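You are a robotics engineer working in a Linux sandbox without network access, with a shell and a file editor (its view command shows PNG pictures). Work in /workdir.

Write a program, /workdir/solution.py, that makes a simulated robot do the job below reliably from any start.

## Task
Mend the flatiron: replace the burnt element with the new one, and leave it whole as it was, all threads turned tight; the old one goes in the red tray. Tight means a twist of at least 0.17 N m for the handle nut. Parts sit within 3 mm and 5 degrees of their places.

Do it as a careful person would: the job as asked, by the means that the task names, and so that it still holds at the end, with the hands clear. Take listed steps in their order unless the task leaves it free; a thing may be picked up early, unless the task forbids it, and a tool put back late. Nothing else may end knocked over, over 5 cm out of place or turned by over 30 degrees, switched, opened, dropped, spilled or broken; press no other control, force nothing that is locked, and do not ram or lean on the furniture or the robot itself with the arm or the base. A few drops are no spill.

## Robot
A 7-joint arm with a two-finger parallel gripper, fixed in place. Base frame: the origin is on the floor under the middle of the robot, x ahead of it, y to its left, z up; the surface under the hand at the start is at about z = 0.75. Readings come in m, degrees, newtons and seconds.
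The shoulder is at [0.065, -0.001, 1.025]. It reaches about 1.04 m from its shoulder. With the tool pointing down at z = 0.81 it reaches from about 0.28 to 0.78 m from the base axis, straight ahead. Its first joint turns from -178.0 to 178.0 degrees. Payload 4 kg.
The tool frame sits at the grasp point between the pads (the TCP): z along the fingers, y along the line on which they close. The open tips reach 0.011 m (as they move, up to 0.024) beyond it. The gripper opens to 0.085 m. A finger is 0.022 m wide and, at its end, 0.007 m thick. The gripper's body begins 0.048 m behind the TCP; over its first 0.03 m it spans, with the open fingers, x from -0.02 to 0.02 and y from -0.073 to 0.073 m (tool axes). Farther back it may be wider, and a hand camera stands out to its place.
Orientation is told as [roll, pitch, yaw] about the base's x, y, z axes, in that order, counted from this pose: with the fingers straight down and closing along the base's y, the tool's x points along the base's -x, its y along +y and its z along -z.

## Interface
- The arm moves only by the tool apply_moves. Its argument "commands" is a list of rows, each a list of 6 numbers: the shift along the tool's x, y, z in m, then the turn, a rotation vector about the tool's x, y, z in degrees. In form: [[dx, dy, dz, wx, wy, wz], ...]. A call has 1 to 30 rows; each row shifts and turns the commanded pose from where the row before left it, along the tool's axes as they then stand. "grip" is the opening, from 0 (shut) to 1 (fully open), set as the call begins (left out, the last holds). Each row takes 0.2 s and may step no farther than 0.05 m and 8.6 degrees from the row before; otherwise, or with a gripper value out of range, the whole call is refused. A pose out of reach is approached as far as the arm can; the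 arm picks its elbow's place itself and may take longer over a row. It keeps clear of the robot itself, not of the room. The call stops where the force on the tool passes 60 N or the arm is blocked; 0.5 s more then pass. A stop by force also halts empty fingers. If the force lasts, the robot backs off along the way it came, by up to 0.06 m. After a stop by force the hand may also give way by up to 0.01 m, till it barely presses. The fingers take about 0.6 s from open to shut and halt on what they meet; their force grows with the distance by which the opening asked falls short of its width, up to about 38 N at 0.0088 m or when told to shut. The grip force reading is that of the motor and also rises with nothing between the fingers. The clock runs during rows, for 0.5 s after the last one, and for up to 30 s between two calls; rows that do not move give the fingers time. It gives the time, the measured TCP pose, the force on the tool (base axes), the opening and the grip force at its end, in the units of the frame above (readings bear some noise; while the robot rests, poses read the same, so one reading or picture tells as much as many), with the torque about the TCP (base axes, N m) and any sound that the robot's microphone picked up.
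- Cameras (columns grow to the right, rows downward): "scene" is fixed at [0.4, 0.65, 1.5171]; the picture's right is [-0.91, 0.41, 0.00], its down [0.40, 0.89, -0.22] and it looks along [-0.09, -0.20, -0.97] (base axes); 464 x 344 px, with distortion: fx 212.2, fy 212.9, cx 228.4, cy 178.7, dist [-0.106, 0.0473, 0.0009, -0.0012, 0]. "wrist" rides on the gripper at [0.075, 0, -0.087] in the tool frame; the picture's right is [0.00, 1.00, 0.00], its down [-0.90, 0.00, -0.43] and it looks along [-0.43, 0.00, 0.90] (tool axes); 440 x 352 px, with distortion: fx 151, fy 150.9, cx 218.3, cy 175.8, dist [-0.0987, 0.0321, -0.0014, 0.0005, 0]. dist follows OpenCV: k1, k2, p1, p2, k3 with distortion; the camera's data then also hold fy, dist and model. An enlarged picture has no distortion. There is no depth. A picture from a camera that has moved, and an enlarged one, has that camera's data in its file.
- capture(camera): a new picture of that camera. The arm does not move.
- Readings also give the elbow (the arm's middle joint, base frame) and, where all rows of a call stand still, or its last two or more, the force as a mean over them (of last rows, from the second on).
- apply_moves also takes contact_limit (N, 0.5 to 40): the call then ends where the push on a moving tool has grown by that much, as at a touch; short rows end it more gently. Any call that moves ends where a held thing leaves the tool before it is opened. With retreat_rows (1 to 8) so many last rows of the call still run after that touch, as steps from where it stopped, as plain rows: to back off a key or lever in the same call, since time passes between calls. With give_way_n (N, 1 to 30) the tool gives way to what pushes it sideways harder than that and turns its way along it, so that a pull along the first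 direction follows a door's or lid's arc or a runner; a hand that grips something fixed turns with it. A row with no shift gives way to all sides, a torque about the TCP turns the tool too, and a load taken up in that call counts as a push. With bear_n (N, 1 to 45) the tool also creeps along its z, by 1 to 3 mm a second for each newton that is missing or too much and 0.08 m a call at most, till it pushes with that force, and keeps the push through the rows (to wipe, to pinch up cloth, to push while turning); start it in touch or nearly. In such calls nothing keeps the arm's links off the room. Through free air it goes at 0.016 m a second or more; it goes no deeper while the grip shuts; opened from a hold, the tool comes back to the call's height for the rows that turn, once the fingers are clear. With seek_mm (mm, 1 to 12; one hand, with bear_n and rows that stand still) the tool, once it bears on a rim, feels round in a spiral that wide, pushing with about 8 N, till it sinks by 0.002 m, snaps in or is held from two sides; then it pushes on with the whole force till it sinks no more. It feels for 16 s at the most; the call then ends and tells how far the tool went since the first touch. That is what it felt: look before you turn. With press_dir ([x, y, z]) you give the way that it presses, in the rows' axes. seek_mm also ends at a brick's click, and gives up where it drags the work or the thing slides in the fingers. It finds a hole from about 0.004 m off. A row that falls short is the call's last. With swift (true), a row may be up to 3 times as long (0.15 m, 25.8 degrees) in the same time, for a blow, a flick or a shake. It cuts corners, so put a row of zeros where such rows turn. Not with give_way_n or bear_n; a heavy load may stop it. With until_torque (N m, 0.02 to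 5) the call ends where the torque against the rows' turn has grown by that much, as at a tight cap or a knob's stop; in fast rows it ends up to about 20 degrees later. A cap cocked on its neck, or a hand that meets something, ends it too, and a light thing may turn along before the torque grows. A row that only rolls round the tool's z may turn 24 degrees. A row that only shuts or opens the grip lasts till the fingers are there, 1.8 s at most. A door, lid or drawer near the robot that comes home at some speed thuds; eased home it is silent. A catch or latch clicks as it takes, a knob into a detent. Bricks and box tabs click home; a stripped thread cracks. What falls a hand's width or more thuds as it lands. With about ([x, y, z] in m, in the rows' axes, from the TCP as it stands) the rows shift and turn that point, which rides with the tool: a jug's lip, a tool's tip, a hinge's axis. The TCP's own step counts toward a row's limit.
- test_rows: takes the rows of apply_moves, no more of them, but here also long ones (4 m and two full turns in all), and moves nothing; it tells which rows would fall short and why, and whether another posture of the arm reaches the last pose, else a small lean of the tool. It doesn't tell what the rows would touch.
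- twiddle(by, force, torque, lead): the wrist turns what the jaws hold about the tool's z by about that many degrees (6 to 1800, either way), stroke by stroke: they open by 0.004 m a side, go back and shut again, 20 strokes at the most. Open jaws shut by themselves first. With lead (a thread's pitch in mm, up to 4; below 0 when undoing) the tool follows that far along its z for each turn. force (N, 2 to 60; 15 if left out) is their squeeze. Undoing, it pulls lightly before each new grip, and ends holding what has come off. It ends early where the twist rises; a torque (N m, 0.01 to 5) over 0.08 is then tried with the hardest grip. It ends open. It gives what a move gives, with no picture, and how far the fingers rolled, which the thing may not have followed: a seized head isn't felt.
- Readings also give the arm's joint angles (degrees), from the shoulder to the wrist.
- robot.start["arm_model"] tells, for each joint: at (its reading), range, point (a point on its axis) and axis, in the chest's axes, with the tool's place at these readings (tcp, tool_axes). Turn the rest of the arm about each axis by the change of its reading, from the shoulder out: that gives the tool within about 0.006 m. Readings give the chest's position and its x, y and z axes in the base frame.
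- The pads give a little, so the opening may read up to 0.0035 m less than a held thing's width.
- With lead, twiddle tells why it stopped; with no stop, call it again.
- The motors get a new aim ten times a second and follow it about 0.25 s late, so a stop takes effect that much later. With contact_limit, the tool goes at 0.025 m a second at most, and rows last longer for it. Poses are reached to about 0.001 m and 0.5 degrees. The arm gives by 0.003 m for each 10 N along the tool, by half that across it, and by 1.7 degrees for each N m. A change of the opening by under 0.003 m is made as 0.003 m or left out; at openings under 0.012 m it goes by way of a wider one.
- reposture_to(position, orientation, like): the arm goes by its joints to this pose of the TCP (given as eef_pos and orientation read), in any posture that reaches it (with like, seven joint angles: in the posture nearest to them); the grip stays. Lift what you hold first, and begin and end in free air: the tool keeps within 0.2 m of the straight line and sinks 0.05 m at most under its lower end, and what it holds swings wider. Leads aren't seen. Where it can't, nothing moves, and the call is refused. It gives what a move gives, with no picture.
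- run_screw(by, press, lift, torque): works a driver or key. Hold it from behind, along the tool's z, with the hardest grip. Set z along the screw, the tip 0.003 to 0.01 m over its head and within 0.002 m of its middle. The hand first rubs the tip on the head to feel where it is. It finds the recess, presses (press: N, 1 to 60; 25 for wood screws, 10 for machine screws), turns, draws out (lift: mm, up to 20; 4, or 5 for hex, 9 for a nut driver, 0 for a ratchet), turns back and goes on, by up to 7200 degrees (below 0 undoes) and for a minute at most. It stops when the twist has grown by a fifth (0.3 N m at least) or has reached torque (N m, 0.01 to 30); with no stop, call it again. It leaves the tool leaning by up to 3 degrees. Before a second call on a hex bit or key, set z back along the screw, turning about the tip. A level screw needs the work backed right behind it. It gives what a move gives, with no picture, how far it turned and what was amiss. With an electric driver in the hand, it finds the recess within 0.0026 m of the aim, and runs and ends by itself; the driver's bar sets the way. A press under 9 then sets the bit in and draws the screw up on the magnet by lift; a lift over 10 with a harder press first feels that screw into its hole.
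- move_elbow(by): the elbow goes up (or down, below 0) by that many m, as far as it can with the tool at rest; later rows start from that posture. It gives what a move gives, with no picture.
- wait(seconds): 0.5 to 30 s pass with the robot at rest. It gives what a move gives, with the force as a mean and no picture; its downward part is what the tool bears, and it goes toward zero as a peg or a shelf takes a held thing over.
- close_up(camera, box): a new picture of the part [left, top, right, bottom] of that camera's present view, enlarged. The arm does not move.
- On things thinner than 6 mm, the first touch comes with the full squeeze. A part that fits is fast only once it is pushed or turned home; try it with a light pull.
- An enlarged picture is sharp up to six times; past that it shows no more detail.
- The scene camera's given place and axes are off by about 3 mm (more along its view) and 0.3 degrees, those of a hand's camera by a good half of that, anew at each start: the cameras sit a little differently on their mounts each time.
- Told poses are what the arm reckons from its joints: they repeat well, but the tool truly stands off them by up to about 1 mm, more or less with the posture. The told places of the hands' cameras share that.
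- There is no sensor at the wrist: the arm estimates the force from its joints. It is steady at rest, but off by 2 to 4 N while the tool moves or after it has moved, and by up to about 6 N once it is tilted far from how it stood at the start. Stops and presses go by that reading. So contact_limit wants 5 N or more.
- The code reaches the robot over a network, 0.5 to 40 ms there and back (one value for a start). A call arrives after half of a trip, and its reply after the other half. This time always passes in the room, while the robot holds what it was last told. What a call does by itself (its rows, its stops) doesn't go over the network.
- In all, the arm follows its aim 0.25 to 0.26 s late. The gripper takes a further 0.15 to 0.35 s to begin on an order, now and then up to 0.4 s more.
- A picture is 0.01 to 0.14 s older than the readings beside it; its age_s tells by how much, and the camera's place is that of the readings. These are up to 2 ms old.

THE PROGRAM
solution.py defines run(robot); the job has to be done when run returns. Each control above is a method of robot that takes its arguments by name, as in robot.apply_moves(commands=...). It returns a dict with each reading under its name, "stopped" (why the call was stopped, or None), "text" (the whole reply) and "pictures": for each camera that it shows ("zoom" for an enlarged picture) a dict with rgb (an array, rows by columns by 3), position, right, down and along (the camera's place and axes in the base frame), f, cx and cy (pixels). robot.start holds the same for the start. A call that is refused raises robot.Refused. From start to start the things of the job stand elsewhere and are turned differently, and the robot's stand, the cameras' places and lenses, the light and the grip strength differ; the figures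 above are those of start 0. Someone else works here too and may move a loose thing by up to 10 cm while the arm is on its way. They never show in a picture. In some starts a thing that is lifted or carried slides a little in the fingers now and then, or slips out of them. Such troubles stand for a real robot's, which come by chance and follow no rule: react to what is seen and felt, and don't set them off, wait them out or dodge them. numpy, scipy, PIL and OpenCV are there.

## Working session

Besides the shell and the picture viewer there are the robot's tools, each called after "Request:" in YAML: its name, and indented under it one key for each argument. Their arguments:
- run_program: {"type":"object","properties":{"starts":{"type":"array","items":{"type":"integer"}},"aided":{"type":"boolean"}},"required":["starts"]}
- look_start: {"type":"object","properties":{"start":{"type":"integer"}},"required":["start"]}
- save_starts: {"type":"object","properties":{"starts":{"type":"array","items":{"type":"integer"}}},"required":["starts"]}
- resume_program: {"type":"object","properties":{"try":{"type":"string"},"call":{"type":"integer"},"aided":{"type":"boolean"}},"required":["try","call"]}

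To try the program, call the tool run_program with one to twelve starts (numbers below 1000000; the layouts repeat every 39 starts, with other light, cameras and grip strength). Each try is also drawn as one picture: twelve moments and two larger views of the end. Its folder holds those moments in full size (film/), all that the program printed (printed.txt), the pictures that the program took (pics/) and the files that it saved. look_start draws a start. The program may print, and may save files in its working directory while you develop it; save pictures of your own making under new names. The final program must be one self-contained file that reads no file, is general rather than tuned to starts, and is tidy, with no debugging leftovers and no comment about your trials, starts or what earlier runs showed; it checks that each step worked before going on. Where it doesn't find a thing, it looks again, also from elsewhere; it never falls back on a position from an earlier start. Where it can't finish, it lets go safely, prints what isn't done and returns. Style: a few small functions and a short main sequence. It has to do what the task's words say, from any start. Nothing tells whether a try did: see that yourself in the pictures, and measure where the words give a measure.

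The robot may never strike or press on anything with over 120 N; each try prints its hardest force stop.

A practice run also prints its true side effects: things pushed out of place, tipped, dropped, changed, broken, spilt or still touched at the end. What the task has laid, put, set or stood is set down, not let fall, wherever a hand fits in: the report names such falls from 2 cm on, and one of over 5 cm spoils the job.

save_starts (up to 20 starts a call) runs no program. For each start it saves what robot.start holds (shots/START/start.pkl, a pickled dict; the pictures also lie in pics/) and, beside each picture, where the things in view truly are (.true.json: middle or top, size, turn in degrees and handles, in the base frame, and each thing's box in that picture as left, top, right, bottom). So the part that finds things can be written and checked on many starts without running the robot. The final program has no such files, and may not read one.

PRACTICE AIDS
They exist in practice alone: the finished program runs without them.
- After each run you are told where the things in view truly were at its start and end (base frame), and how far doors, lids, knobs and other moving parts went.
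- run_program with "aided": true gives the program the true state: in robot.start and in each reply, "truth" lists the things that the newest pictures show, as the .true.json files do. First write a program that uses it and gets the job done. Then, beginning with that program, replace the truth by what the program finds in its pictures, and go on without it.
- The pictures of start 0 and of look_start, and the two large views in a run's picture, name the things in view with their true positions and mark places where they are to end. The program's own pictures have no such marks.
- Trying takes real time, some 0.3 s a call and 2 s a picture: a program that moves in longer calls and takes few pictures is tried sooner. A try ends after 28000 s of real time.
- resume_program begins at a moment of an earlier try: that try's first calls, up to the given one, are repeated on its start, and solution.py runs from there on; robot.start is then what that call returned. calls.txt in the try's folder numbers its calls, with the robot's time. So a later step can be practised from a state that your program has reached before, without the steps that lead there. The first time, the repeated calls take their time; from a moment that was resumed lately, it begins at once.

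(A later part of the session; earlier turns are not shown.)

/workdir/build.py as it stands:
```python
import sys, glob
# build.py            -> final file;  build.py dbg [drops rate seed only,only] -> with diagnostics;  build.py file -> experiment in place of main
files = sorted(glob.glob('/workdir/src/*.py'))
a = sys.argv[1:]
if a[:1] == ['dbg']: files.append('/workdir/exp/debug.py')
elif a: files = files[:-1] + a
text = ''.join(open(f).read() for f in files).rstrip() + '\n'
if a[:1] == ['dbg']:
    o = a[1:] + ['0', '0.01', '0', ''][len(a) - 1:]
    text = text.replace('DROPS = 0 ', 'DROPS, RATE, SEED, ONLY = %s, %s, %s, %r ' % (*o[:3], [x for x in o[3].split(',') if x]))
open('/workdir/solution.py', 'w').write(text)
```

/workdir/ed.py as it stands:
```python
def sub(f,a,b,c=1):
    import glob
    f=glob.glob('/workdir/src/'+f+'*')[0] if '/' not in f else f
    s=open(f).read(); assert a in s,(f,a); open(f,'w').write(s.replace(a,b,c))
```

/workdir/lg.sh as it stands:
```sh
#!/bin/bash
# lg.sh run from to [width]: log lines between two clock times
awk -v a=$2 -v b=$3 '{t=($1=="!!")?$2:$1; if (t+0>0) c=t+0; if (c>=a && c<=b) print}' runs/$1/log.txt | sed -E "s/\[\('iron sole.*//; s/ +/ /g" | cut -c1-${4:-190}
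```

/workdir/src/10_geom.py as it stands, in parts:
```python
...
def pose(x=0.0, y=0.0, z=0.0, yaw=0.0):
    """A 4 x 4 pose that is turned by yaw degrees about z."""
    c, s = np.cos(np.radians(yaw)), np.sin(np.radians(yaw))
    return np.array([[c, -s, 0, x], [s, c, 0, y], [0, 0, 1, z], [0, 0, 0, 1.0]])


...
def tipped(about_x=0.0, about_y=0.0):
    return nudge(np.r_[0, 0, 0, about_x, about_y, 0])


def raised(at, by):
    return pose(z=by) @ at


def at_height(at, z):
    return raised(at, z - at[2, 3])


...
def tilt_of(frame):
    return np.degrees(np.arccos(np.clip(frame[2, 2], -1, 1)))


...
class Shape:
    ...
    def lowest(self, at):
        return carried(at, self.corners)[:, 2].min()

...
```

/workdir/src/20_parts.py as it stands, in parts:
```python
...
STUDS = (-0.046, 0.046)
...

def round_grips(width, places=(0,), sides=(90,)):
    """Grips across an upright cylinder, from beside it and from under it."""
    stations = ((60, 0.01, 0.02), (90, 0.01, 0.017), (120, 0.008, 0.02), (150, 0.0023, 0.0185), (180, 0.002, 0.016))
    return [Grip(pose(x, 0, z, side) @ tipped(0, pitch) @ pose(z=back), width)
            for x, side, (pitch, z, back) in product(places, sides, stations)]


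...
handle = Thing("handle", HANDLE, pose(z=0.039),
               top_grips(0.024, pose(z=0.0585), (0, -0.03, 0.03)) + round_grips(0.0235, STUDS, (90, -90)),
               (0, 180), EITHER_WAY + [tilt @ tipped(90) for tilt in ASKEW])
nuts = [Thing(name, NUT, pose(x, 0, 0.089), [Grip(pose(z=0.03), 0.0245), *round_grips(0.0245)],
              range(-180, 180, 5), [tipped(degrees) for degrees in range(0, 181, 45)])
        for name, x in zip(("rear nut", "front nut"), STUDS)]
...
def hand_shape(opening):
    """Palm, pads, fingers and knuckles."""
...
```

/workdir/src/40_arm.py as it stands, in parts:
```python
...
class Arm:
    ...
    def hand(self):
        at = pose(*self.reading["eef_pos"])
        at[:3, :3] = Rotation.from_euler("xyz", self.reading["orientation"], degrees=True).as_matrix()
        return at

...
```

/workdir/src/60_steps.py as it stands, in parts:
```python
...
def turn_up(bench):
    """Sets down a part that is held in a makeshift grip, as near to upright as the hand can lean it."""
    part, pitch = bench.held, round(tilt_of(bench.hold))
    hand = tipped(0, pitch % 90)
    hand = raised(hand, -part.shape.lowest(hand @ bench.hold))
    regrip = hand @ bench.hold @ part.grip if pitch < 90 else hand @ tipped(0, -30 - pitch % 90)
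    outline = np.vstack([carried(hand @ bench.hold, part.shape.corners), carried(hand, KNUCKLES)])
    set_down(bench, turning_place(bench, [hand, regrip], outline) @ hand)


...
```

View /workdir/view/a.png

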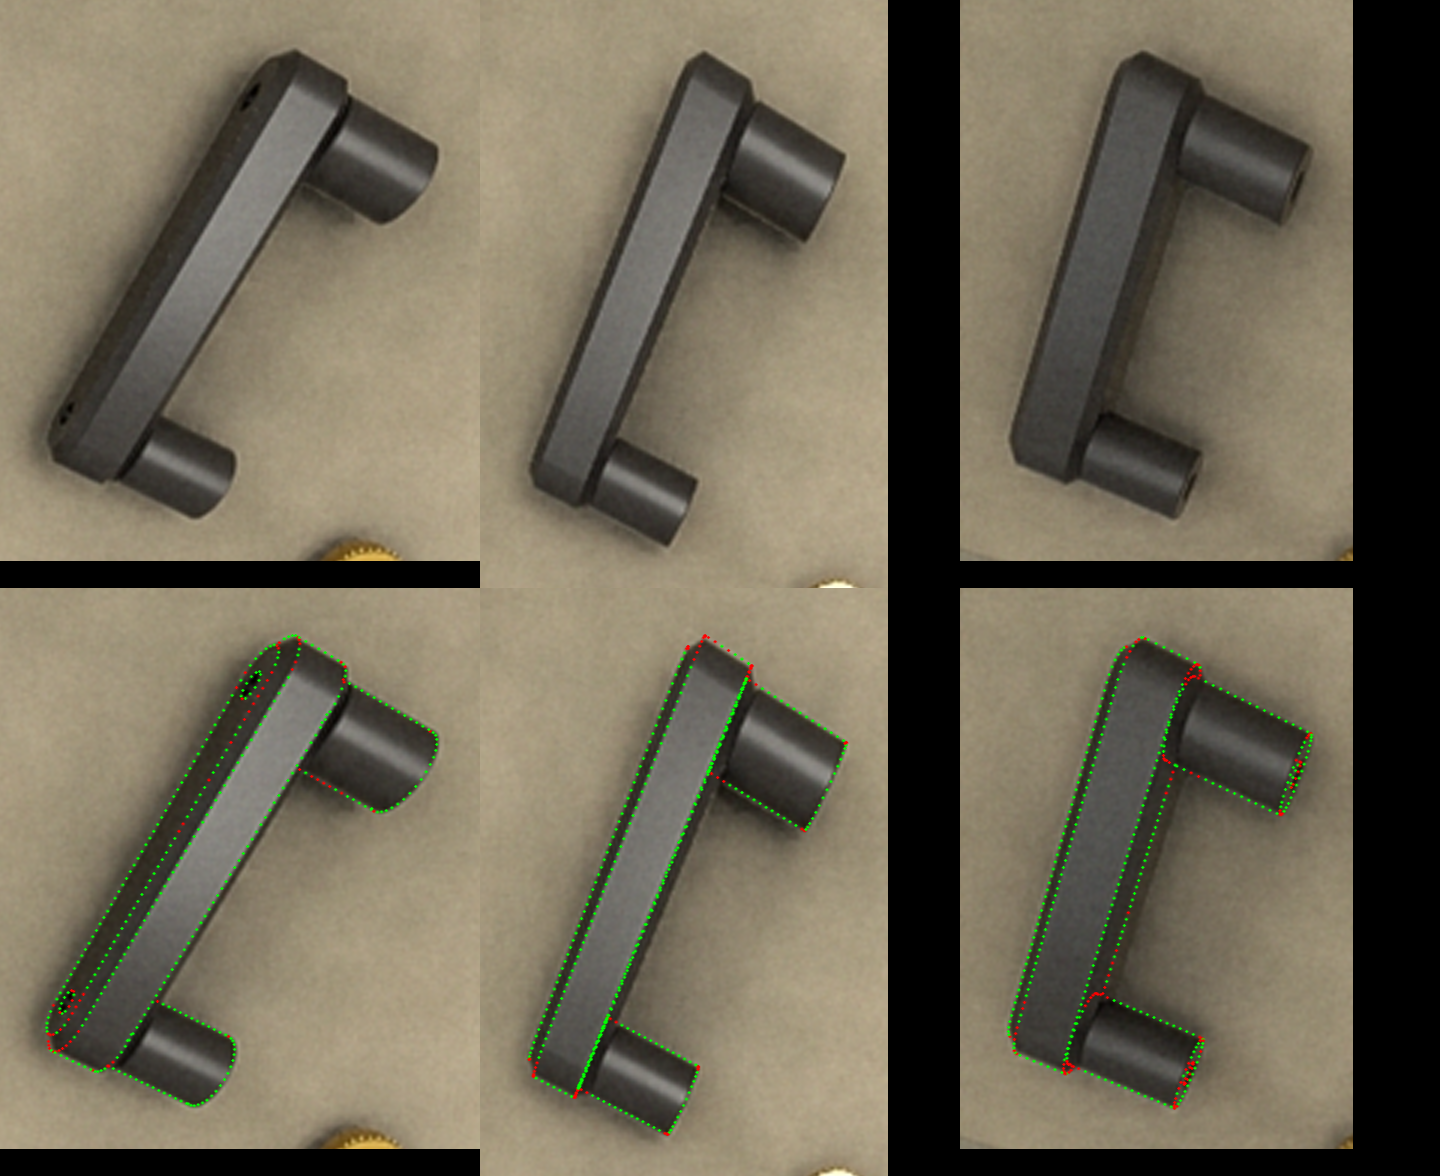

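```bash
cd /workdir && for r in "029_start26 265" "029_start33 268" "029_start38 256" "029_start60 487"; do set -- $r; echo "== $1"; grep -n -B4 -A7 "#$2 MISHAP" runs/$1/log.txt | sed -E "s/\[\(\[.*//; s/ +/ /g" | cut -c1-170; done
```

```text
== 029_start26
105- 504.2 #259 LEAVE_HOLD None real 809
106- 504.2 #259 PICK_UP pressure plate None real 809
107- 509.1 #261 fit ['FLAT'] score 0.92 moved -0.0 -0.0 -0.1 -0.0 -0.0 -0.0 (0.5570 0.4339 0.7499 y-139.6 t0.0) 
108- 509.1 #261 grip pressure plate [0] hand (0.5570 0.4339 0.7830 y-139.6 t0.0) twist -1
109: 517.6 #265 MISHAP the fingers missed the pressure plate
110-the fingers missed the pressure plate
111- 517.6 #265 LEAVE_HOLD pressure plate real 820
112- 520.2 #267 PICK_UP pressure plate None real 822
113- 521.6 #269 fit ['FLAT'] score 0.06 moved 3.7 -1.5 0.0 -0.0 0.0 -0.7 (0.5530 0.4324 0.7500 y-140.5 t0.0) 
114- 528.1 #275 search pressure plate 3 fallen 4 (0.5075 0.3952 0.7497 y-140.0 t0.6) (0.5075 0.3951 0.7497 y-140.0 t0.7) (0.5075 0.3951 0.7497 y-140.0 t0.7) cpu 18.1 
115- 552.3 #281 search pressure plate 3 fallen 5 (0.5075 0.3951 0.7497 y-139.9 t0.7) (0.5075 0.3951 0.7497 y-139.9 t0.7) (0.5075 0.3951 0.7497 y-139.9 t0.7) cpu 21.4 
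116- 552.3 #281 examined pressure plate True (0.5075 0.3952 0.7500 y-139.9 t0.0)
== 029_start33
105- 501.5 #262 LEAVE_HOLD None real 816
106- 501.5 #262 PICK_UP pressure plate None real 816
107- 506.2 #264 fit ['FLAT'] score 0.89 moved -0.1 0.1 0.5 -0.1 0.0 0.0 (0.3722 0.5654 0.7505 y-130.0 t0.1) 
108- 506.2 #264 grip pressure plate [0] hand (0.3722 0.5654 0.7830 y-130.0 t0.0) twist -11
109: 515.5 #268 MISHAP the fingers missed the pressure plate
110-the fingers missed the pressure plate
111- 515.5 #268 LEAVE_HOLD pressure plate real 827
112- 518.4 #270 PICK_UP pressure plate None real 829
113- 519.7 #272 fit ['FLAT'] score 0.09 moved 2.8 -0.4 -0.1 0.0 0.0 -1.0 (0.3699 0.5638 0.7499 y-131.2 t0.0) 
114- 525.8 #278 search pressure plate 3 fallen 5 (0.4172 0.6177 0.7509 y-130.7 t0.9) (0.4172 0.6177 0.7509 y-130.7 t0.8) (0.4172 0.6177 0.7509 y-130.7 t0.8) cpu 18.6 
115- 551.6 #284 search pressure plate 3 fallen 5 (0.4174 0.6178 0.7505 y-130.7 t1.1) (0.4174 0.6178 0.7505 y-130.7 t1.1) (0.4174 0.6178 0.7505 y-130.7 t1.1) cpu 18.1 
116- 551.6 #284 examined pressure plate True (0.4176 0.6178 0.7500 y-130.7 t0.0)
== 029_start38
97- 465.6 #250 LEAVE_HOLD None real 770
98- 465.6 #250 PICK_UP new element None real 770
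99- 469.5 #252 fit ['FLAT'] score 0.92 moved -0.1 -3.2 0.3 -0.0 0.0 -0.1 (0.2139 0.5201 0.7503 y21.9 t0.0) 
100- 469.5 #252 grip new element [0] hand (0.1462 0.4928 0.7810 y-158.1 t0.0) twist -58
101: 477.4 #256 MISHAP the fingers missed the new element
102-the fingers missed the new element
103- 477.4 #256 LEAVE_HOLD new element real 782
104- 480.2 #258 PICK_UP new element None real 784
105- 481.3 #260 fit ['FLAT'] score 0.08 moved 3.6 0.6 -0.0 0.0 -0.0 3.2 (0.2174 0.5226 0.7500 y25.2 t0.0) 
106- 488.3 #266 search new element 3 fallen 3 (0.2638 0.4800 0.7503 y18.4 t0.5) (0.2638 0.4800 0.7503 y18.4 t0.5) (0.2638 0.4800 0.7503 y18.4 t0.5) cpu 19.6 
107- 513.6 #272 search new element 3 fallen 3 (0.2640 0.4800 0.7501 y18.4 t0.3) (0.2640 0.4800 0.7501 y18.4 t0.3) (0.2640 0.4800 0.7501 y18.4 t0.3) cpu 17.8 
108- 513.6 #272 examined new element True (0.2639 0.4800 0.7500 y18.4 t0.0)
== 029_start60
204- 850.9 #481 LEAVE_HOLD None real 1340
205- 850.9 #481 PICK_UP front nut None real 1340
206- 855.0 #483 fit ['FLAT'] score 0.87 moved -0.2 0.0 -0.1 -0.0 -0.0 -0.3 (0.5914 0.0165 0.7499 y-52.2 t0.0) 
207- 855.0 #483 grip front nut [0] hand (0.5914 0.0165 0.7800 y-52.2 t0.0) twist 126
208: 864.4 #487 MISHAP the fingers missed the front nut
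209-the fingers missed the front nut
210- 864.4 #487 LEAVE_HOLD front nut real 1353
211- 867.2 #489 PICK_UP front nut None real 1355
212- 868.5 #491 fit ['FLAT'] score 0.06 moved -8.7 12.8 0.0 -0.0 -0.0 0.1 (0.5960 0.0307 0.7500 y-52.1 t0.0) 
213- 877.2 #497 search front nut 3 fallen 10 (0.5312 0.0939 0.7487 y-72.5 t4.9) (0.5312 0.0939 0.7487 y-72.7 t5.0) (0.5296 0.0939 0.7488 y96.2 t10.8) cpu 7.7 
214- 891.4 #503 search front nut 3 fallen 11 (0.5328 0.0930 0.7494 y-70.9 t2.6) (0.5328 0.0930 0.7494 y-71.0 t2.7) (0.5309 0.0926 0.7493 y88.1 t5.9) cpu 5.2 
215- 891.4 #503 examined front nut True (0.5325 0.0928 0.7500 y-50.9 t0.0)
```

```bash
cd /workdir && cat ed.py; cat t29.py; bash lg.sh 029_start30 800 1200 150 | grep -v " fit "
```

```text
def sub(f,a,b,c=1):
    import glob
    f=glob.glob('/workdir/src/'+f+'*')[0] if '/' not in f else f
    s=open(f).read(); assert a in s,(f,a); open(f,'w').write(s.replace(a,b,c))
import sys,re,glob,numpy as np
for run in sys.argv[1:]:
    L=[l for l in open(run+'/moves.txt') if 'apply_moves' in l]
    N={int(l.split()[1][1:]):l for l in L}
    ends=[int(l.split()[1][1:]) for l in open(run+'/log.txt') if 'final stroke' in l and 'None' not in l]
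    for e in ends:
        seq=[N[k] for k in range(e-58,e+1) if k in N]
        M=[float(re.search(r'M\[.*?, .*?, (.*?)\]',l)[1]) for l in seq]; W=[float(re.search(r' w([\d.]+)',l)[1]) for l in seq]
        S=[' n1 {}' in l for l in seq]
        print(run[9:],' '.join(('%d'%round(m*100)) if s else '|' for m,s in zip(M,S)))
 810.4 #435 final stroke None twist -98
 825.7 #448 final stroke 0.39999999999999997 twist 46
the rear nut is tight at about 0.31 N m
 832.8 #453 seated rear nut True
 832.8 #453 LEAVE_HOLD None real 1311
 832.8 #453 PICK_UP front nut None real 1311
 835.4 #455 grip front nut [0] hand (0.2837 0.3816 0.7800 y151.9 t0.0) twist -88
 846.4 #461 hold True front nut -1.2 0.1 0.3 -0.2 0.3 -0.0 0.0249
 846.4 #461 PUT_ON front nut real 1326
 846.4 #461 THREAD_ON (0.0000 0.0000 0.0000 y0.0 t0.0) front nut real 1326
 !! 847.9 #462 apply_moves n30 {} p[0.3118, 0.3773, 0.8974] o[0.0, 0.1, 176.3] F[-1.2, -0.6, -0.9] M[-0.16, -0.01, 0.24] w0.0 q [33, 34, -36, 97, 23, 
 847.9 #462 MISHAP the arm stopped in row 5: the held thing left the tool
the arm stopped in row 5: the held thing left the tool
 847.9 #462 LEAVE_HOLD front nut real 1327
 850.6 #464 PICK_UP front nut None real 1331
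 857.2 #470 search front nut 3 fallen 10 (0.2994 0.3814 0.7497 y-72.2 t2.5) (0.2994 0.3815 0.7496 y87.0 t2.6) (0.2984 0.3805 0.7497 y122.7 t5.4) cpu 6
 857.2 #470 examined front nut True (0.2995 0.3811 0.7500 y177.8 t0.0)
 857.2 #470 grip front nut [0] hand (0.2995 0.3811 0.7800 y177.8 t0.0) twist -60
 !! 876.3 #475 apply_moves n6 {} p[0.2997, 0.3811, 0.8977] o[0.0, 0.2, 177.7] F[-0.5, -1.0, 0.5] M[0.11, 0.13, -0.01] w0.0 q [33, 34, -38, 98, 24, 57,
 876.3 #475 MISHAP the arm stopped in row 6: the held thing left the tool
the arm stopped in row 6: the held thing left the tool
 876.3 #475 LEAVE_HOLD front nut real 1360
 878.4 #477 PICK_UP front nut None real 1362
 885.0 #483 search front nut 3 fallen 10 (0.2996 0.3837 0.7485 y88.5 t2.7) (0.2995 0.3837 0.7485 y-152.8 t2.6) (0.2985 0.3820 0.7485 y149.2 t6.1) cpu 
 885.0 #483 examined front nut True (0.2994 0.3835 0.7500 y178.5 t0.0)
 885.0 #483 grip front nut [0] hand (0.2994 0.3835 0.7800 y-131.5 t0.0) twist -10
 !! 903.1 #488 apply_moves n6 {} p[0.2988, 0.3831, 0.8983] o[0.0, 0.1, -131.5] F[0.1, -0.9, -0.2] M[0.08, 0.1, -0.18] w0.0 q [27, 38, -49, 97, 32, 60,
 903.1 #488 MISHAP the arm stopped in row 6: the held thing left the tool
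the arm stopped in row 6: the held thing left the tool
 903.1 #488 LEAVE_HOLD front nut real 1389
 905.6 #490 PICK_UP front nut None real 1391
 911.1 #496 search front nut 3 fallen 10 (0.3019 0.3837 0.7491 y86.1 t2.1) (0.3019 0.3838 0.7492 y80.4 t2.3) (0.3019 0.3828 0.7493 y-175.8 t3.7) cpu 7
 911.1 #496 examined front nut True (0.3017 0.3836 0.7500 y-133.9 t0.0)
 911.1 #496 grip front nut [0] hand (0.3017 0.3836 0.7800 y126.1 t0.0) twist -112
 932.2 #502 hold True front nut -0.8 0.2 1.4 -0.1 0.2 -0.0 0.0249
 932.2 #502 PUT_ON front nut real 1428
 932.2 #502 THREAD_ON (0.0000 0.0000 0.0000 y0.0 t0.0) front nut real 1428
 941.8 #507 hold True front nut -1.0 0.2 1.7 -0.2 0.4 -0.1 0.0249
 944.8 #509 lowered True over 0.2 [-0.2, -0.7, -0.2] True
 944.8 #509 START_THREAD front nut real 1448
 956.1 #513 SCREW_DOWN front nut real 1476
1072.8 #594 final stroke 0.37999999999999995 twist -91
the front nut is tight at about 0.39 N m
1079.1 #599 seated front nut True
The iron is mended.
1079.1 #599 LEAVE_HOLD None real 1686
```

```bash
cd /workdir && python3 t29.py runs/029_start30 runs/029_start26 runs/029_start33| cut -c1-260; grep -E " #(51[0-3]|57[0-9]|58[0-9]|59[0-9]) " runs/029_start30/moves.txt | sed -E 's/ p\[.*o\[[^,]*, [^,]*, ([^]]*)\] F.* M\[[^,]*, [^,]*, ([^]]*)\]/ yaw \1 Mz \2/; s/ q \[[^]]*\]//' | cut -c1-150
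```

```text
start30 11 | | | | 2 | | | | 1 | | 7 10 16 10 -3 14 7 13 14 17 14 6 17 14 24 14 30 32 16 22 32 39 46 38 33 22 18 9 30 38 39 15 12 | 0 | | 36 18 12 12 34 45 39 29 10
start30 | | | | 18 | | | | 6 | | | | -8 | | | | -7 | | | | 9 | | 17 10 12 23 9 20 12 10 14 24 19 19 15 11 16 18 19 20 24 23 26 30 16 19 22 25 42 29 7 2 15 42
start26 8 | | | | 18 | | | | 7 | | 13 8 8 1 18 24 19 25 20 11 12 11 26 35 26 31 32 11 23 35 44 34 48 41 58 45 39 62 51 46 18 21 29 | 9 | | 20 17 27 45 35 8 3 27 37
start26 11 | | | | 9 | | | | 1 | | 11 15 14 12 7 7 16 21 6 6 11 14 14 18 12 27 39 31 28 29 22 37 27 39 41 42 34 54 32 22 16 30 39 | 4 | | 15 33 50 38 18 13 29 36 39
start33 | | | 7 | | | | 8 | | | | -2 | | | | 1 | | | | 8 | | 14 1 9 20 7 0 16 15 18 17 35 5 15 20 18 9 13 25 30 12 15 32 21 25 35 42 58 46 29 8 24 40 42
start33 12 | | | | -4 | | | | -12 | | 11 11 19 11 6 -3 6 16 16 2 10 20 7 14 11 15 17 16 25 4 16 18 11 22 50 36 30 53 30 28 27 -5 31 | 10 | | 5 5 44 29 24 16 2 29 23
951.5 #510 apply_moves n30 {} yaw 137.2 Mz 0.12 w0.0249   N[(180.0, 0.846), (103.0, 0.852)]
954.0 #511 apply_moves n10 {} yaw 56.9 Mz 0.14 w0.0249   N[(180.0, 0.846), (22.0, 0.851)]
955.3 #512 apply_moves n5 {'contact_limit': 6} yaw 57.0 Mz 0.11 w0.0249 stopped in row 4: the force on the tool changed by as much as was asked; the c
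956.1 #513 apply_moves n1 {} yaw 57.1 Mz 0.12 w0.0249   N[(180.0, 0.846), (22.0, 0.851)]
1055.1 #570 apply_moves n1 {} yaw -91.2 Mz 0.1 w0.0249   N[(-180.0, 0.846), (-28.0, 0.846)]
1055.8 #571 apply_moves n1 {} yaw -96.8 Mz 0.14 w0.0249   N[(-180.0, 0.846), (-33.0, 0.846)]
1056.5 #572 apply_moves n1 {} yaw -102.8 Mz 0.24 w0.0249   N[(-180.0, 0.846), (-39.0, 0.846)]
1057.2 #573 apply_moves n1 {} yaw -108.7 Mz 0.19 w0.0249   N[(-180.0, 0.846), (-45.0, 0.846)]
1058.0 #574 apply_moves n1 {} yaw -114.8 Mz 0.19 w0.0249   N[(-180.0, 0.846), (-51.0, 0.846)]
1058.7 #575 apply_moves n1 {} yaw -120.8 Mz 0.15 w0.0249   N[(-180.0, 0.846), (-57.0, 0.846)]
1059.4 #576 apply_moves n1 {} yaw -127.0 Mz 0.11 w0.0243   N[(-180.0, 0.846), (-58.0, 0.846)]
1060.2 #577 apply_moves n1 {} yaw -132.7 Mz 0.16 w0.0243   N[(-180.0, 0.846), (-59.0, 0.846)]
1060.9 #578 apply_moves n1 {} yaw -138.9 Mz 0.18 w0.024   N[(-180.0, 0.846), (-65.0, 0.846)]
1061.6 #579 apply_moves n1 {} yaw -144.7 Mz 0.19 w0.024   N[(-180.0, 0.846), (-70.0, 0.846)]
1062.4 #580 apply_moves n1 {} yaw -151.0 Mz 0.2 w0.024   N[(-180.0, 0.846), (-76.0, 0.846)]
1063.1 #581 apply_moves n1 {} yaw -156.6 Mz 0.24 w0.024   N[(-180.0, 0.846), (-81.0, 0.846)]
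1063.8 #582 apply_moves n1 {} yaw -162.6 Mz 0.23 w0.024   N[(-180.0, 0.846), (-87.0, 0.846)]
1064.5 #583 apply_moves n1 {} yaw -168.7 Mz 0.26 w0.0243   N[(-180.0, 0.846), (-92.0, 0.846)]
1065.3 #584 apply_moves n1 {} yaw -174.7 Mz 0.3 w0.0243   N[(-180.0, 0.846), (-98.0, 0.846)]
1066.2 #585 apply_moves n1 {} yaw 179.2 Mz 0.16 w0.0243   N[(-180.0, 0.846), (-104.0, 0.846)]
1066.9 #586 apply_moves n1 {} yaw 173.4 Mz 0.19 w0.0243   N[(-180.0, 0.846), (-109.0, 0.846)]
1067.7 #587 apply_moves n1 {} yaw 167.5 Mz 0.22 w0.0243   N[(-180.0, 0.846), (-114.0, 0.846)]
1068.4 #588 apply_moves n1 {} yaw 161.7 Mz 0.25 w0.0243   N[(-180.0, 0.846), (-120.0, 0.846)]
1069.1 #589 apply_moves n1 {} yaw 155.5 Mz 0.42 w0.0243   N[(-180.0, 0.846), (-124.0, 0.846)]
1069.9 #590 apply_moves n1 {} yaw 149.5 Mz 0.29 w0.0249   N[(-180.0, 0.846), (-124.0, 0.846)]
1070.6 #591 apply_moves n1 {} yaw 143.2 Mz 0.07 w0.0249   N[(-180.0, 0.846), (-125.0, 0.846)]
1071.3 #592 apply_moves n1 {} yaw 136.8 Mz 0.02 w0.0249   N[(-180.0, 0.846), (-125.0, 0.846)]
1072.0 #593 apply_moves n1 {} yaw 131.3 Mz 0.15 w0.024   N[(-180.0, 0.846), (-125.0, 0.846)]
1072.8 #594 apply_moves n1 {} yaw 125.4 Mz 0.42 w0.0243   N[(-180.0, 0.846), (-125.0, 0.846)]
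1073.9 #595 apply_moves n1 {'grip': 0.4294117647058824} yaw 124.8 Mz -0.01 w0.0363   N[(-180.0, 0.846), (-125.0, 0.846)]
1075.0 #596 apply_moves n1 {'grip': 0.5917647058823529} yaw 124.8 Mz -0.01 w0.0504   N[(-180.0, 0.846), (-125.0, 0.846)]
1076.4 #597 apply_moves n4 {} yaw 124.8 Mz 0.11 w0.0504   N[(-180.0, 0.846), (-125.0, 0.846)]
1079.1 #598 apply_moves n11 {} yaw -171.5 Mz 0.04 w0.0504   N[(-180.0, 0.846), (-125.0, 0.846)]
```

```bash
cd /workdir && ls exp; grep -h "is tight" runs/029*/log.txt | awk '{print $7}' | sort | tr '\n' ' '; echo; tail -5 runs/029_start30/printed.txt; cat exp/e5.py | head -60
```

```text
debug.py
e1.py
e2.py
e3.py
e4.py
e5.py
about about about about about about about about about about about about about about about about about about about about about about 
the rear nut is tight at about 0.31 N m
 847.9 #462 MISHAP the arm stopped in row 5: the held thing left the t
 876.3 #475 MISHAP the arm stopped in row 6: the held thing left the t
 903.1 #488 MISHAP the arm stopped in row 6: the held thing left the t
The iron is mended.
import pickle
def run(robot):
    try: run2(robot)
    except Exception as e:
        import traceback; print(traceback.format_exc()[-400:])
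def run2(robot):
    bench = Bench(robot); arm = bench.arm
    get_bearings(bench)
    out = {}
    def truth(r, at):
        n = min([t for t in r['truth'] if t['name']=='handle nut'], key=lambda t: norm(np.array(t['centre'][:2])-at[:2,3]))
        s = [t for t in r['truth'] if t['name'] in ('iron soleplate','iron handle')][0]
        return n['yaw'], s['yaw'], n['centre']
    for nut in nuts:
        bench.locate(iron, overhead(iron))
        goal = facing(bench.place_of(nut) @ nut.grip, -100)
        if radius(goal) > .7: continue
        bench.travel(goal, grip=0.47); arm.go(raised(goal, .025)); arm.go(goal, step=.005, contact_limit=8)
        rows = []
        def rec(tag): rows.append((tag, *truth(arm.reading, goal), arm.reading['orientation'][2], arm.reading['wrist_torque'], arm.reading['force'], arm.opening, arm.reading['eef_pos'], arm.reading['finger_force'], yaw_of(arm.aim), arm.reading.get('sound')))
        rec('open'); arm.fingers(0); rec('shut')
        for k in range(10): arm.roll(6); rec('undo')
        arm.roll(140); rec('undone'); arm.roll(-160); rec('back')
        for stroke in range(2):
            arm.fingers(.036); arm.twist_felt(); rec('base')
            arm.roll(100-twist(arm.aim)); arm.twist_felt(); rec('base'); arm.fingers(0); rec('shut')
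            for k in range(33): arm.roll(-6); rec('step')
        arm.fingers(.036); arm.twist_felt(); rec('base')
        arm.go(at_height(arm.aim, LOOK_HEIGHT))
        out[nut.name] = rows
    pickle.dump(out, open('e4.pkl','wb'))
```

```bash
cd /workdir && cp -r src src_old4 && python3 - <<'E'
from ed import sub
sub('20','''def round_grips(width, places=(0,), sides=(90,)):
    """Grips across an upright cylinder, from beside it and from under it."""
    stations = ((60, 0.01, 0.02), (90, 0.01, 0.017), (120, 0.008, 0.02), (150, 0.0023, 0.0185), (180, 0.002, 0.016))
''','''def round_grips(width, height, places=(0,), sides=(90,)):
    """Grips across an upright cylinder at a height, from beside it and from under it."""
    stations = ((60, height, 0.02), (90, 0.01, 0.017), (120, 0.008, 0.02), (150, 0.0023, 0.0185), (180, 0.002, 0.016))
''')
sub('20','round_grips(0.0235, STUDS, (90, -90))','round_grips(0.0235, 0.0045, STUDS, (90, -90))')
sub('20','*round_grips(0.0245)]','*round_grips(0.0245, 0.01)]')
sub('60','''    hand = raised(hand, -part.shape.lowest(hand @ bench.hold))
''','''    hand = raised(hand, -min(part.shape.lowest(hand @ bench.hold), hand_shape(bench.grip.width).lowest(hand)))
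''')
E
python3 - <<'E'
from devlib import *
for part in (handle,nuts[0]):
  for g in part.grips[:8] if part is handle else part.grips:
    hold=inv(g.hand); pitch=round(tilt_of(hold)); hand=tipped(0,pitch%90)
    print(part.name,pitch,round(part.shape.lowest(hand@hold),4),round(hand_shape(g.width).lowest(hand),4))
E
python3 build.py dbg -2 0 0 "handle"
```

```text
handle 0 -0.0585 -0.0248
handle 0 -0.0585 -0.0248
handle 0 -0.0585 -0.0248
handle 0 -0.0585 -0.0248
handle 0 -0.0585 -0.0248
handle 0 -0.0585 -0.0248
handle 60 -0.0145 -0.0228
handle 90 -0.029 -0.0249
rear nut 0 -0.03 -0.0248
rear nut 60 -0.02 -0.0228
rear nut 90 -0.0293 -0.0248
rear nut 120 -0.0296 -0.0275
rear nut 150 -0.0215 -0.0228
rear nut 180 -0.028 -0.0248
```

Request:
run_program:
  starts: [28,26,33,3,10,14]
  aided: true

```text
start 28: the program ran to its end; ended at 640 s after 298 calls; force stops 0; side effects: none; picture: runs/030_start28/film.png
truly, at the start (base frame, m): iron soleplate middle [0.563, 0.433, 0.799], turned -138.0 degrees; iron hood middle [0.564, 0.434, 0.782], turned -138.0 degrees; iron handle middle [0.571, 0.441, 0.814], turned -138.0 degrees; new element middle [0.216, 0.597, 0.76], turned 123.0 degrees; handle nut middle [0.605, 0.472, 0.846], turned -138.0 degrees; handle nut middle [0.537, 0.41, 0.846], turned -138.0 degrees; red tray top [0.729, 0.336, 0.754], turned 134.0 degrees
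truly, at the end (base frame, m): iron soleplate middle [0.522, 0.372, 0.799], turned -138.0 degrees; iron hood middle [0.523, 0.373, 0.782], turned -137.0 degrees; iron handle middle [0.388, 0.403, 0.775], turned -10.0 degrees; new element middle [0.216, 0.597, 0.76], turned 123.0 degrees; handle nut middle [0.301, 0.513, 0.757], turned -107.0 degrees; handle nut middle [0.298, 0.457, 0.757], turned -176.0 degrees; red tray top [0.729, 0.336, 0.754], turned 134.0 degrees; red tray middle [0.729, 0.336, 0.764], turned -46.0 degrees
 551.2 #262 MISHAP the arm stopped in row 5: the held thing left the t
The iron is mended.

start 26: the program ran to its end; ended at 688 s after 274 calls; force stops 0; side effects: none; picture: runs/030_start26/film.png
truly, at the start (base frame, m): iron soleplate middle [0.444, 0.485, 0.799], turned -102.0 degrees; iron hood middle [0.444, 0.485, 0.782], turned -102.0 degrees; iron handle middle [0.446, 0.496, 0.814], turned -102.0 degrees; new element middle [0.146, 0.596, 0.76], turned -74.0 degrees; handle nut middle [0.455, 0.541, 0.846], turned -102.0 degrees; handle nut middle [0.437, 0.451, 0.846], turned -102.0 degrees; red tray top [0.595, 0.297, 0.754], turned 132.0 degrees; red tray middle [0.595, 0.297, 0.764], turned -48.0 degrees
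truly, at the end (base frame, m): iron soleplate middle [0.444, 0.484, 0.799], turned -102.0 degrees; iron hood middle [0.444, 0.485, 0.782], turned -102.0 degrees; iron handle middle [0.275, 0.529, 0.762], turned -128.0 degrees; new element middle [0.146, 0.596, 0.76], turned -74.0 degrees; handle nut middle [0.492, 0.208, 0.757], turned -175.0 degrees; handle nut middle [0.203, 0.489, 0.757], turned -171.0 degrees; leaflet middle [0.206, 0.797, 0.874], turned -45.0 degrees; red tray middle [0.595, 0.297, 0.764], turned -48.0 degrees; upturned basket middle [0.512, 0.787, 0.786], turned 150.0 degrees
 628.1 #257 MISHAP can't get a proper grip on the handle
Stopped by the harness on handle

start 33: the program ran to its end; ended at 652 s after 270 calls; force stops 0; side effects: none; picture: runs/030_start33/film.png
truly, at the start (base frame, m): iron soleplate middle [0.432, 0.441, 0.799], turned -171.0 degrees; iron hood middle [0.433, 0.441, 0.782], turned -171.0 degrees; iron handle middle [0.443, 0.443, 0.814], turned -171.0 degrees; new element middle [0.161, 0.522, 0.76], turned -54.0 degrees; handle nut middle [0.488, 0.45, 0.846], turned -171.0 degrees; handle nut middle [0.398, 0.436, 0.846], turned -171.0 degrees; red tray top [0.589, 0.316, 0.754], turned 144.0 degrees; red tray middle [0.589, 0.316, 0.764], turned -36.0 degrees
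truly, at the end (base frame, m): iron soleplate middle [0.433, 0.442, 0.799], turned -170.0 degrees; iron hood middle [0.434, 0.442, 0.782], turned -170.0 degrees; iron handle middle [0.022, 0.642, 0.762], turned -41.0 degrees; new element middle [0.161, 0.522, 0.76], turned -54.0 degrees; handle nut middle [0.474, 0.172, 0.757], turned 126.0 degrees; handle nut middle [0.234, 0.412, 0.757], turned 136.0 degrees; red tray top [0.589, 0.316, 0.754], turned 144.0 degrees; leaflet middle [0.17, 0.761, 0.874], turned -45.0 degrees
 609.7 #257 MISHAP can't get a proper grip on the handle
 649.8 #268 MISHAP the arm stopped in row 6: the held thing left the t
Stopped by the harness on handle

start 3: the program ran to its end; ended at 690 s after 274 calls; force stops 0; side effects: none; picture: runs/030_start3/film.png
truly, at the start (base frame, m): iron soleplate middle [0.477, 0.404, 0.799], turned -117.0 degrees; iron hood middle [0.477, 0.404, 0.782], turned -117.0 degrees; iron handle middle [0.482, 0.414, 0.814], turned -117.0 degrees; new element middle [0.294, 0.504, 0.76], turned 106.0 degrees; handle nut middle [0.503, 0.455, 0.846], turned -117.0 degrees; handle nut middle [0.461, 0.373, 0.846], turned -117.0 degrees; red tray top [0.669, 0.323, 0.754], turned 133.0 degrees
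truly, at the end (base frame, m): iron soleplate middle [0.476, 0.404, 0.799], turned -117.0 degrees; iron hood middle [0.476, 0.405, 0.782], turned -117.0 degrees; iron handle middle [-0.019, 0.695, 0.762], turned -61.0 degrees; new element middle [0.294, 0.504, 0.76], turned 106.0 degrees; handle nut middle [0.174, 0.461, 0.757], turned 175.0 degrees; handle nut middle [0.08, 0.568, 0.757], turned 7.0 degrees; red tray top [0.669, 0.323, 0.754], turned 133.0 degrees; leaflet middle [0.17, 0.761, 0.874], turned -45.0 degrees
 631.9 #257 MISHAP can't get a proper grip on the handle
Stopped by the harness on handle

start 10: the program ran to its end; ended at 689 s after 284 calls; force stops 0; side effects: none; picture: runs/030_start10/film.png
truly, at the start (base frame, m): iron soleplate middle [0.474, 0.509, 0.799], turned -102.0 degrees; iron hood middle [0.474, 0.509, 0.782], turned -102.0 degrees; iron handle middle [0.476, 0.52, 0.814], turned -102.0 degrees; new element middle [0.343, 0.657, 0.76], turned 15.0 degrees; handle nut middle [0.485, 0.565, 0.846], turned -102.0 degrees; handle nut middle [0.466, 0.475, 0.846], turned -102.0 degrees; red tray top [0.655, 0.34, 0.754], turned 136.0 degrees
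truly, at the end (base frame, m): iron soleplate middle [0.472, 0.449, 0.799], turned -102.0 degrees; iron hood middle [0.472, 0.45, 0.782], turned -102.0 degrees; iron handle middle [0.347, 0.507, 0.762], turned -170.0 degrees; new element middle [0.343, 0.657, 0.76], turned 15.0 degrees; handle nut middle [0.587, 0.401, 0.757], turned 108.0 degrees; handle nut middle [0.38, 0.577, 0.757], turned -169.0 degrees; red tray top [0.655, 0.34, 0.754], turned 136.0 degrees; leaflet middle [0.172, 0.847, 0.874], turned -46.0 degrees; upturned basket middle [0.512, 0.858, 0.786], turned 150.0 degrees; red tray middle [0.655, 0.34, 0.764], turned -44.0 degrees
 635.9 #268 MISHAP can't get a proper grip on the handle
Stopped by the harness on handle

start 14: the program ran to its end; ended at 682 s after 276 calls; force stops 0; side effects: none; picture: runs/030_start14/film.png
truly, at the start (base frame, m): iron soleplate middle [0.45, 0.443, 0.799], turned -173.0 degrees; iron hood middle [0.451, 0.443, 0.782], turned -173.0 degrees; iron handle middle [0.461, 0.445, 0.814], turned -173.0 degrees; new element middle [0.169, 0.477, 0.76], turned 167.0 degrees; handle nut middle [0.507, 0.45, 0.846], turned -173.0 degrees; handle nut middle [0.415, 0.439, 0.846], turned -173.0 degrees; red tray top [0.592, 0.256, 0.754], turned 131.0 degrees; red tray middle [0.592, 0.256, 0.764], turned -49.0 degrees
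truly, at the end (base frame, m): iron soleplate middle [0.452, 0.443, 0.799], turned -173.0 degrees; iron hood middle [0.452, 0.444, 0.782], turned -173.0 degrees; iron handle middle [0.406, 0.329, 0.762], turned -160.0 degrees; new element middle [0.156, 0.519, 0.76], turned 168.0 degrees; handle nut middle [0.485, 0.158, 0.757], turned 123.0 degrees; handle nut middle [0.079, 0.576, 0.757], turned -62.0 degrees; red tray top [0.592, 0.256, 0.754], turned 131.0 degrees; red tray middle [0.592, 0.256, 0.764], turned -49.0 degrees
 627.2 #260 MISHAP can't get a proper grip on the handle
Stopped by the harness on handle
```

```bash
cd /workdir && for s in 26 3 28; do echo "== $s"; bash lg.sh 030_start$s 300 900 120 | grep -E "DROPPED|examined|grip |lowered|SET_DOWN|MISHAP" | head -18; done
```

```text
== 26
 313.2 #149 SET_DOWN (0.2035 0.4888 0.7791 y-139.8 t0.6) front nut real 497
 319.9 #152 lowered True over 0.5 [-1.3, 1.0, 1.2] True
 354.9 #169 SET_DOWN (0.4367 0.2973 0.8080 y110.1 t0.2) handle real 553
 361.5 #172 lowered True over 1.1 [1.5, -0.6, -0.1] True
 366.7 #178 grip handle [0] hand (0.4358 0.2977 0.8085 y109.9 t0.0) twist -109
 385.0 #186 DROPPED handle (0.3450 0.4490 0.8123 y99.9 t50.2)
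 387.9 #188 MISHAP harness drop
 400.0 #196 examined handle True (0.3249 0.4455 0.7621 y99.9 t90.0)
 400.0 #196 grip handle [17] hand (0.3268 0.4924 0.7793 y-170.1 t0.2) twist -52
 438.1 #201 SET_DOWN (0.2843 0.4249 0.7790 y-110.0 t0.0) handle real 677
 449.9 #204 lowered True over 0.3 [-1.0, 1.5, 0.5] True
 459.9 #212 examined handle True (0.3236 0.4002 0.7620 y159.9 t90.0)
 459.9 #212 grip handle [16] hand (0.2853 0.4296 0.7793 y-110.1 t30.0) twist 8
 491.5 #218 SET_DOWN (0.2683 0.4729 0.7728 y-50.0 t60.0) handle real 755
 505.3 #221 lowered True over -1.2 [-0.8, -0.8, 2.2] True
 516.7 #229 examined handle True (0.2971 0.5122 0.7621 y-126.4 t90.0)
 516.7 #229 grip handle [16] hand (0.2581 0.4837 0.7793 y-36.5 t30.0) twist 76
 549.2 #235 SET_DOWN (0.2683 0.4729 0.7728 y-50.0 t60.0) handle real 839
== 3
 308.0 #150 SET_DOWN (0.0804 0.5669 0.7787 y50.1 t0.2) front nut real 529
 315.3 #153 lowered True over 1.6 [0.9, 0.8, -1.9] True
 346.9 #170 SET_DOWN (0.3280 0.3582 0.8074 y-0.1 t0.2) handle real 591
 353.3 #173 lowered True over 1.1 [-1.3, -0.3, -0.8] True
 358.4 #179 grip handle [0] hand (0.3281 0.3589 0.8085 y-0.1 t0.0) twist 127
 374.3 #187 DROPPED handle (0.5042 0.2346 0.8127 y-10.2 t50.0)
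 377.3 #189 MISHAP harness drop
 390.5 #197 examined handle True (0.5006 0.2159 0.7620 y-10.2 t90.0)
 390.5 #197 grip handle [12] hand (0.4571 0.2339 0.7790 y-100.2 t0.1) twist 49
 429.0 #202 SET_DOWN (0.4797 0.1983 0.7790 y-30.0 t0.0) handle real 725
 441.0 #205 lowered True over -0.4 [0.1, 1.5, -0.1] True
 453.7 #213 examined handle True (0.5115 0.2329 0.7621 y59.7 t90.0)
 453.7 #213 grip handle [11] hand (0.4757 0.2005 0.7793 y-30.3 t30.0) twist 124
 489.9 #219 SET_DOWN (-0.0483 0.6703 0.7728 y-140.0 t60.0) handle real 818
 507.1 #222 lowered True over -1.2 [1.6, -0.6, -1.9] True
 517.5 #230 examined handle True (-0.0079 0.6462 0.7622 y-36.2 t90.0)
 517.5 #230 grip handle [22] hand (0.0351 0.6271 0.7790 y-126.2 t0.2) twist -38
 551.8 #235 SET_DOWN (0.4557 0.2223 0.7790 y110.0 t0.0) handle real 919
== 28
 318.6 #161 SET_DOWN (0.2983 0.4563 0.7789 y-129.8 t0.4) front nut real 550
 325.1 #164 lowered True over 1.2 [0.7, -0.9, -0.2] True
 355.4 #181 SET_DOWN (0.3886 0.4015 0.8067 y-10.1 t0.2) handle real 603
 361.6 #184 lowered True over 3.8 [-1.3, -0.2, -0.9] True
 366.6 #190 grip handle [0] hand (0.3880 0.4016 0.8085 y-10.2 t0.0) twist 119
 387.5 #199 DROPPED handle (0.5756 0.5463 0.8124 y90.1 t50.2)
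 390.6 #201 MISHAP harness drop
 402.8 #209 examined handle True (0.5517 0.5470 0.7500 y90.0 t0.0)
 402.8 #209 grip handle [3] hand (0.5517 0.5170 0.8085 y-90.0 t0.0) twist 44
 439.0 #214 SET_DOWN (0.4113 0.4815 0.8085 y80.0 t0.0) handle real 734
 453.2 #217 lowered True over -0.5 [0.6, -1.1, 0.9] True
 461.5 #221 grip handle [0] hand (0.4069 0.4529 0.8085 y-100.1 t0.0) twist 27
 476.3 #229 SET_DOWN (0.3876 0.4016 0.8062 y-9.9 t0.1) handle real 777
 482.7 #232 lowered True over 1.0 [0.6, -0.2, -0.3] True
 488.0 #238 grip handle [0] hand (0.3883 0.4022 0.8085 y-10.2 t0.0) twist 119
 508.6 #247 DROPPED handle (0.5760 0.5456 0.8108 y90.0 t49.8)
 511.7 #249 MISHAP harness drop
 524.5 #257 examined handle True (0.5490 0.5416 0.7500 y89.3 t0.0)
```

```bash
cd /workdir && python3 - <<'E'
from ed import sub
sub('60','''    back = arm.aim @ pose(z=0.04)
''','''    back = arm.aim @ pose(z=0.04)
    if tilt_of(back) > 45:
        back = at_height(back, arm.aim[2, 3] + 0.003)
''')
E
python3 build.py dbg -2 0 0 "handle"
```

```text
(no output)
```

Request:
run_program:
  starts: [26,33,3,14]
  aided: true

```text
start 26: the program ran to its end; ended at 750 s after 311 calls; force stops 0; side effects: none; picture: runs/031_start26/film.png
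truly, at the start (base frame, m): iron soleplate middle [0.444, 0.485, 0.799], turned -102.0 degrees; iron hood middle [0.444, 0.485, 0.782], turned -102.0 degrees; iron handle middle [0.446, 0.496, 0.814], turned -102.0 degrees; new element middle [0.146, 0.596, 0.76], turned -74.0 degrees; handle nut middle [0.455, 0.541, 0.846], turned -102.0 degrees; handle nut middle [0.437, 0.451, 0.846], turned -102.0 degrees; red tray top [0.595, 0.297, 0.754], turned 132.0 degrees; red tray middle [0.595, 0.297, 0.764], turned -48.0 degrees
truly, at the end (base frame, m): iron soleplate middle [0.444, 0.484, 0.799], turned -101.0 degrees; iron hood middle [0.444, 0.485, 0.782], turned -101.0 degrees; iron handle middle [0.291, 0.503, 0.762], turned 58.0 degrees; new element middle [0.146, 0.596, 0.76], turned -74.0 degrees; handle nut middle [0.492, 0.208, 0.757], turned -174.0 degrees; handle nut middle [0.339, 0.584, 0.757], turned -170.0 degrees; red tray middle [0.595, 0.297, 0.764], turned -48.0 degrees; leaflet middle [0.206, 0.797, 0.874], turned -45.0 degrees; upturned basket middle [0.512, 0.787, 0.786], turned 150.0 degrees
 694.8 #294 MISHAP can't get a proper grip on the handle
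Stopped by the harness on handle

start 33: the program ran to its end; ended at 611 s after 263 calls; force stops 0; side effects: none; picture: runs/031_start33/film.png
truly, at the start (base frame, m): iron soleplate middle [0.432, 0.441, 0.799], turned -171.0 degrees; iron hood middle [0.433, 0.441, 0.782], turned -171.0 degrees; iron handle middle [0.443, 0.443, 0.814], turned -171.0 degrees; new element middle [0.161, 0.522, 0.76], turned -54.0 degrees; handle nut middle [0.488, 0.45, 0.846], turned -171.0 degrees; handle nut middle [0.398, 0.436, 0.846], turned -171.0 degrees; red tray top [0.589, 0.316, 0.754], turned 144.0 degrees; red tray middle [0.589, 0.316, 0.764], turned -36.0 degrees
truly, at the end (base frame, m): iron soleplate middle [0.433, 0.442, 0.799], turned -170.0 degrees; iron hood middle [0.434, 0.442, 0.782], turned -170.0 degrees; iron handle middle [-0.027, 0.651, 0.762], turned 164.0 degrees; new element middle [0.161, 0.522, 0.76], turned -54.0 degrees; handle nut middle [0.491, 0.157, 0.757], turned 123.0 degrees; handle nut middle [0.234, 0.404, 0.757], turned 141.0 degrees; red tray top [0.589, 0.316, 0.754], turned 144.0 degrees; leaflet middle [0.172, 0.762, 0.874], turned -44.0 degrees
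 345.8 #183 MISHAP the arm stopped in row 6: the held thing left the t
 382.2 #196 MISHAP the fingers met something by the handle
 611.4 #263 MISHAP can't get a proper grip on the handle
Stopped by the harness on handle

start 3: the program ran to its end; ended at 497 s after 247 calls; force stops 0; side effects: none; picture: runs/031_start3/film.png
truly, at the start (base frame, m): iron soleplate middle [0.477, 0.404, 0.799], turned -117.0 degrees; iron hood middle [0.477, 0.404, 0.782], turned -117.0 degrees; iron handle middle [0.482, 0.414, 0.814], turned -117.0 degrees; new element middle [0.294, 0.504, 0.76], turned 106.0 degrees; handle nut middle [0.503, 0.455, 0.846], turned -117.0 degrees; handle nut middle [0.461, 0.373, 0.846], turned -117.0 degrees; red tray top [0.669, 0.323, 0.754], turned 133.0 degrees
truly, at the end (base frame, m): iron soleplate middle [0.476, 0.404, 0.799], turned -117.0 degrees; iron hood middle [0.476, 0.405, 0.782], turned -117.0 degrees; iron handle middle [0.328, 0.35, 0.775], turned -60.0 degrees; new element middle [0.294, 0.504, 0.76], turned 106.0 degrees; handle nut middle [0.19, 0.446, 0.757], turned 176.0 degrees; handle nut middle [0.136, 0.511, 0.757], turned -3.0 degrees; red tray top [0.669, 0.323, 0.754], turned 133.0 degrees; red tray middle [0.669, 0.323, 0.764], turned -47.0 degrees
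The iron is mended.

start 14: the program ran to its end; ended at 377 s after 195 calls; force stops 0; side effects: none; picture: runs/031_start14/film.png
truly, at the start (base frame, m): iron soleplate middle [0.45, 0.443, 0.799], turned -173.0 degrees; iron hood middle [0.451, 0.443, 0.782], turned -173.0 degrees; iron handle middle [0.461, 0.445, 0.814], turned -173.0 degrees; new element middle [0.169, 0.477, 0.76], turned 167.0 degrees; handle nut middle [0.507, 0.45, 0.846], turned -173.0 degrees; handle nut middle [0.415, 0.439, 0.846], turned -173.0 degrees; red tray top [0.592, 0.256, 0.754], turned 131.0 degrees; red tray middle [0.592, 0.256, 0.764], turned -49.0 degrees
truly, at the end (base frame, m): iron soleplate middle [0.451, 0.444, 0.799], turned -173.0 degrees; iron hood middle [0.452, 0.445, 0.782], turned -173.0 degrees; iron handle middle [0.494, 0.337, 0.762], turned 104.0 degrees; new element middle [0.169, 0.477, 0.76], turned 167.0 degrees; handle nut middle [0.485, 0.158, 0.757], turned 112.0 degrees; handle nut middle [0.285, 0.502, 0.757], turned 97.0 degrees; red tray top [0.594, 0.254, 0.754], turned 131.0 degrees; red tray middle [0.594, 0.254, 0.764], turned -49.0 degrees
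 367.7 #186 MISHAP the arm was held up on its way
 373.6 #191 MISHAP the arm was held up on its way
 374.6 #192 MISHAP the arm was held up on its way
 375.6 #193 MISHAP the arm was held up on its way
Stopped by the harness on handle
```

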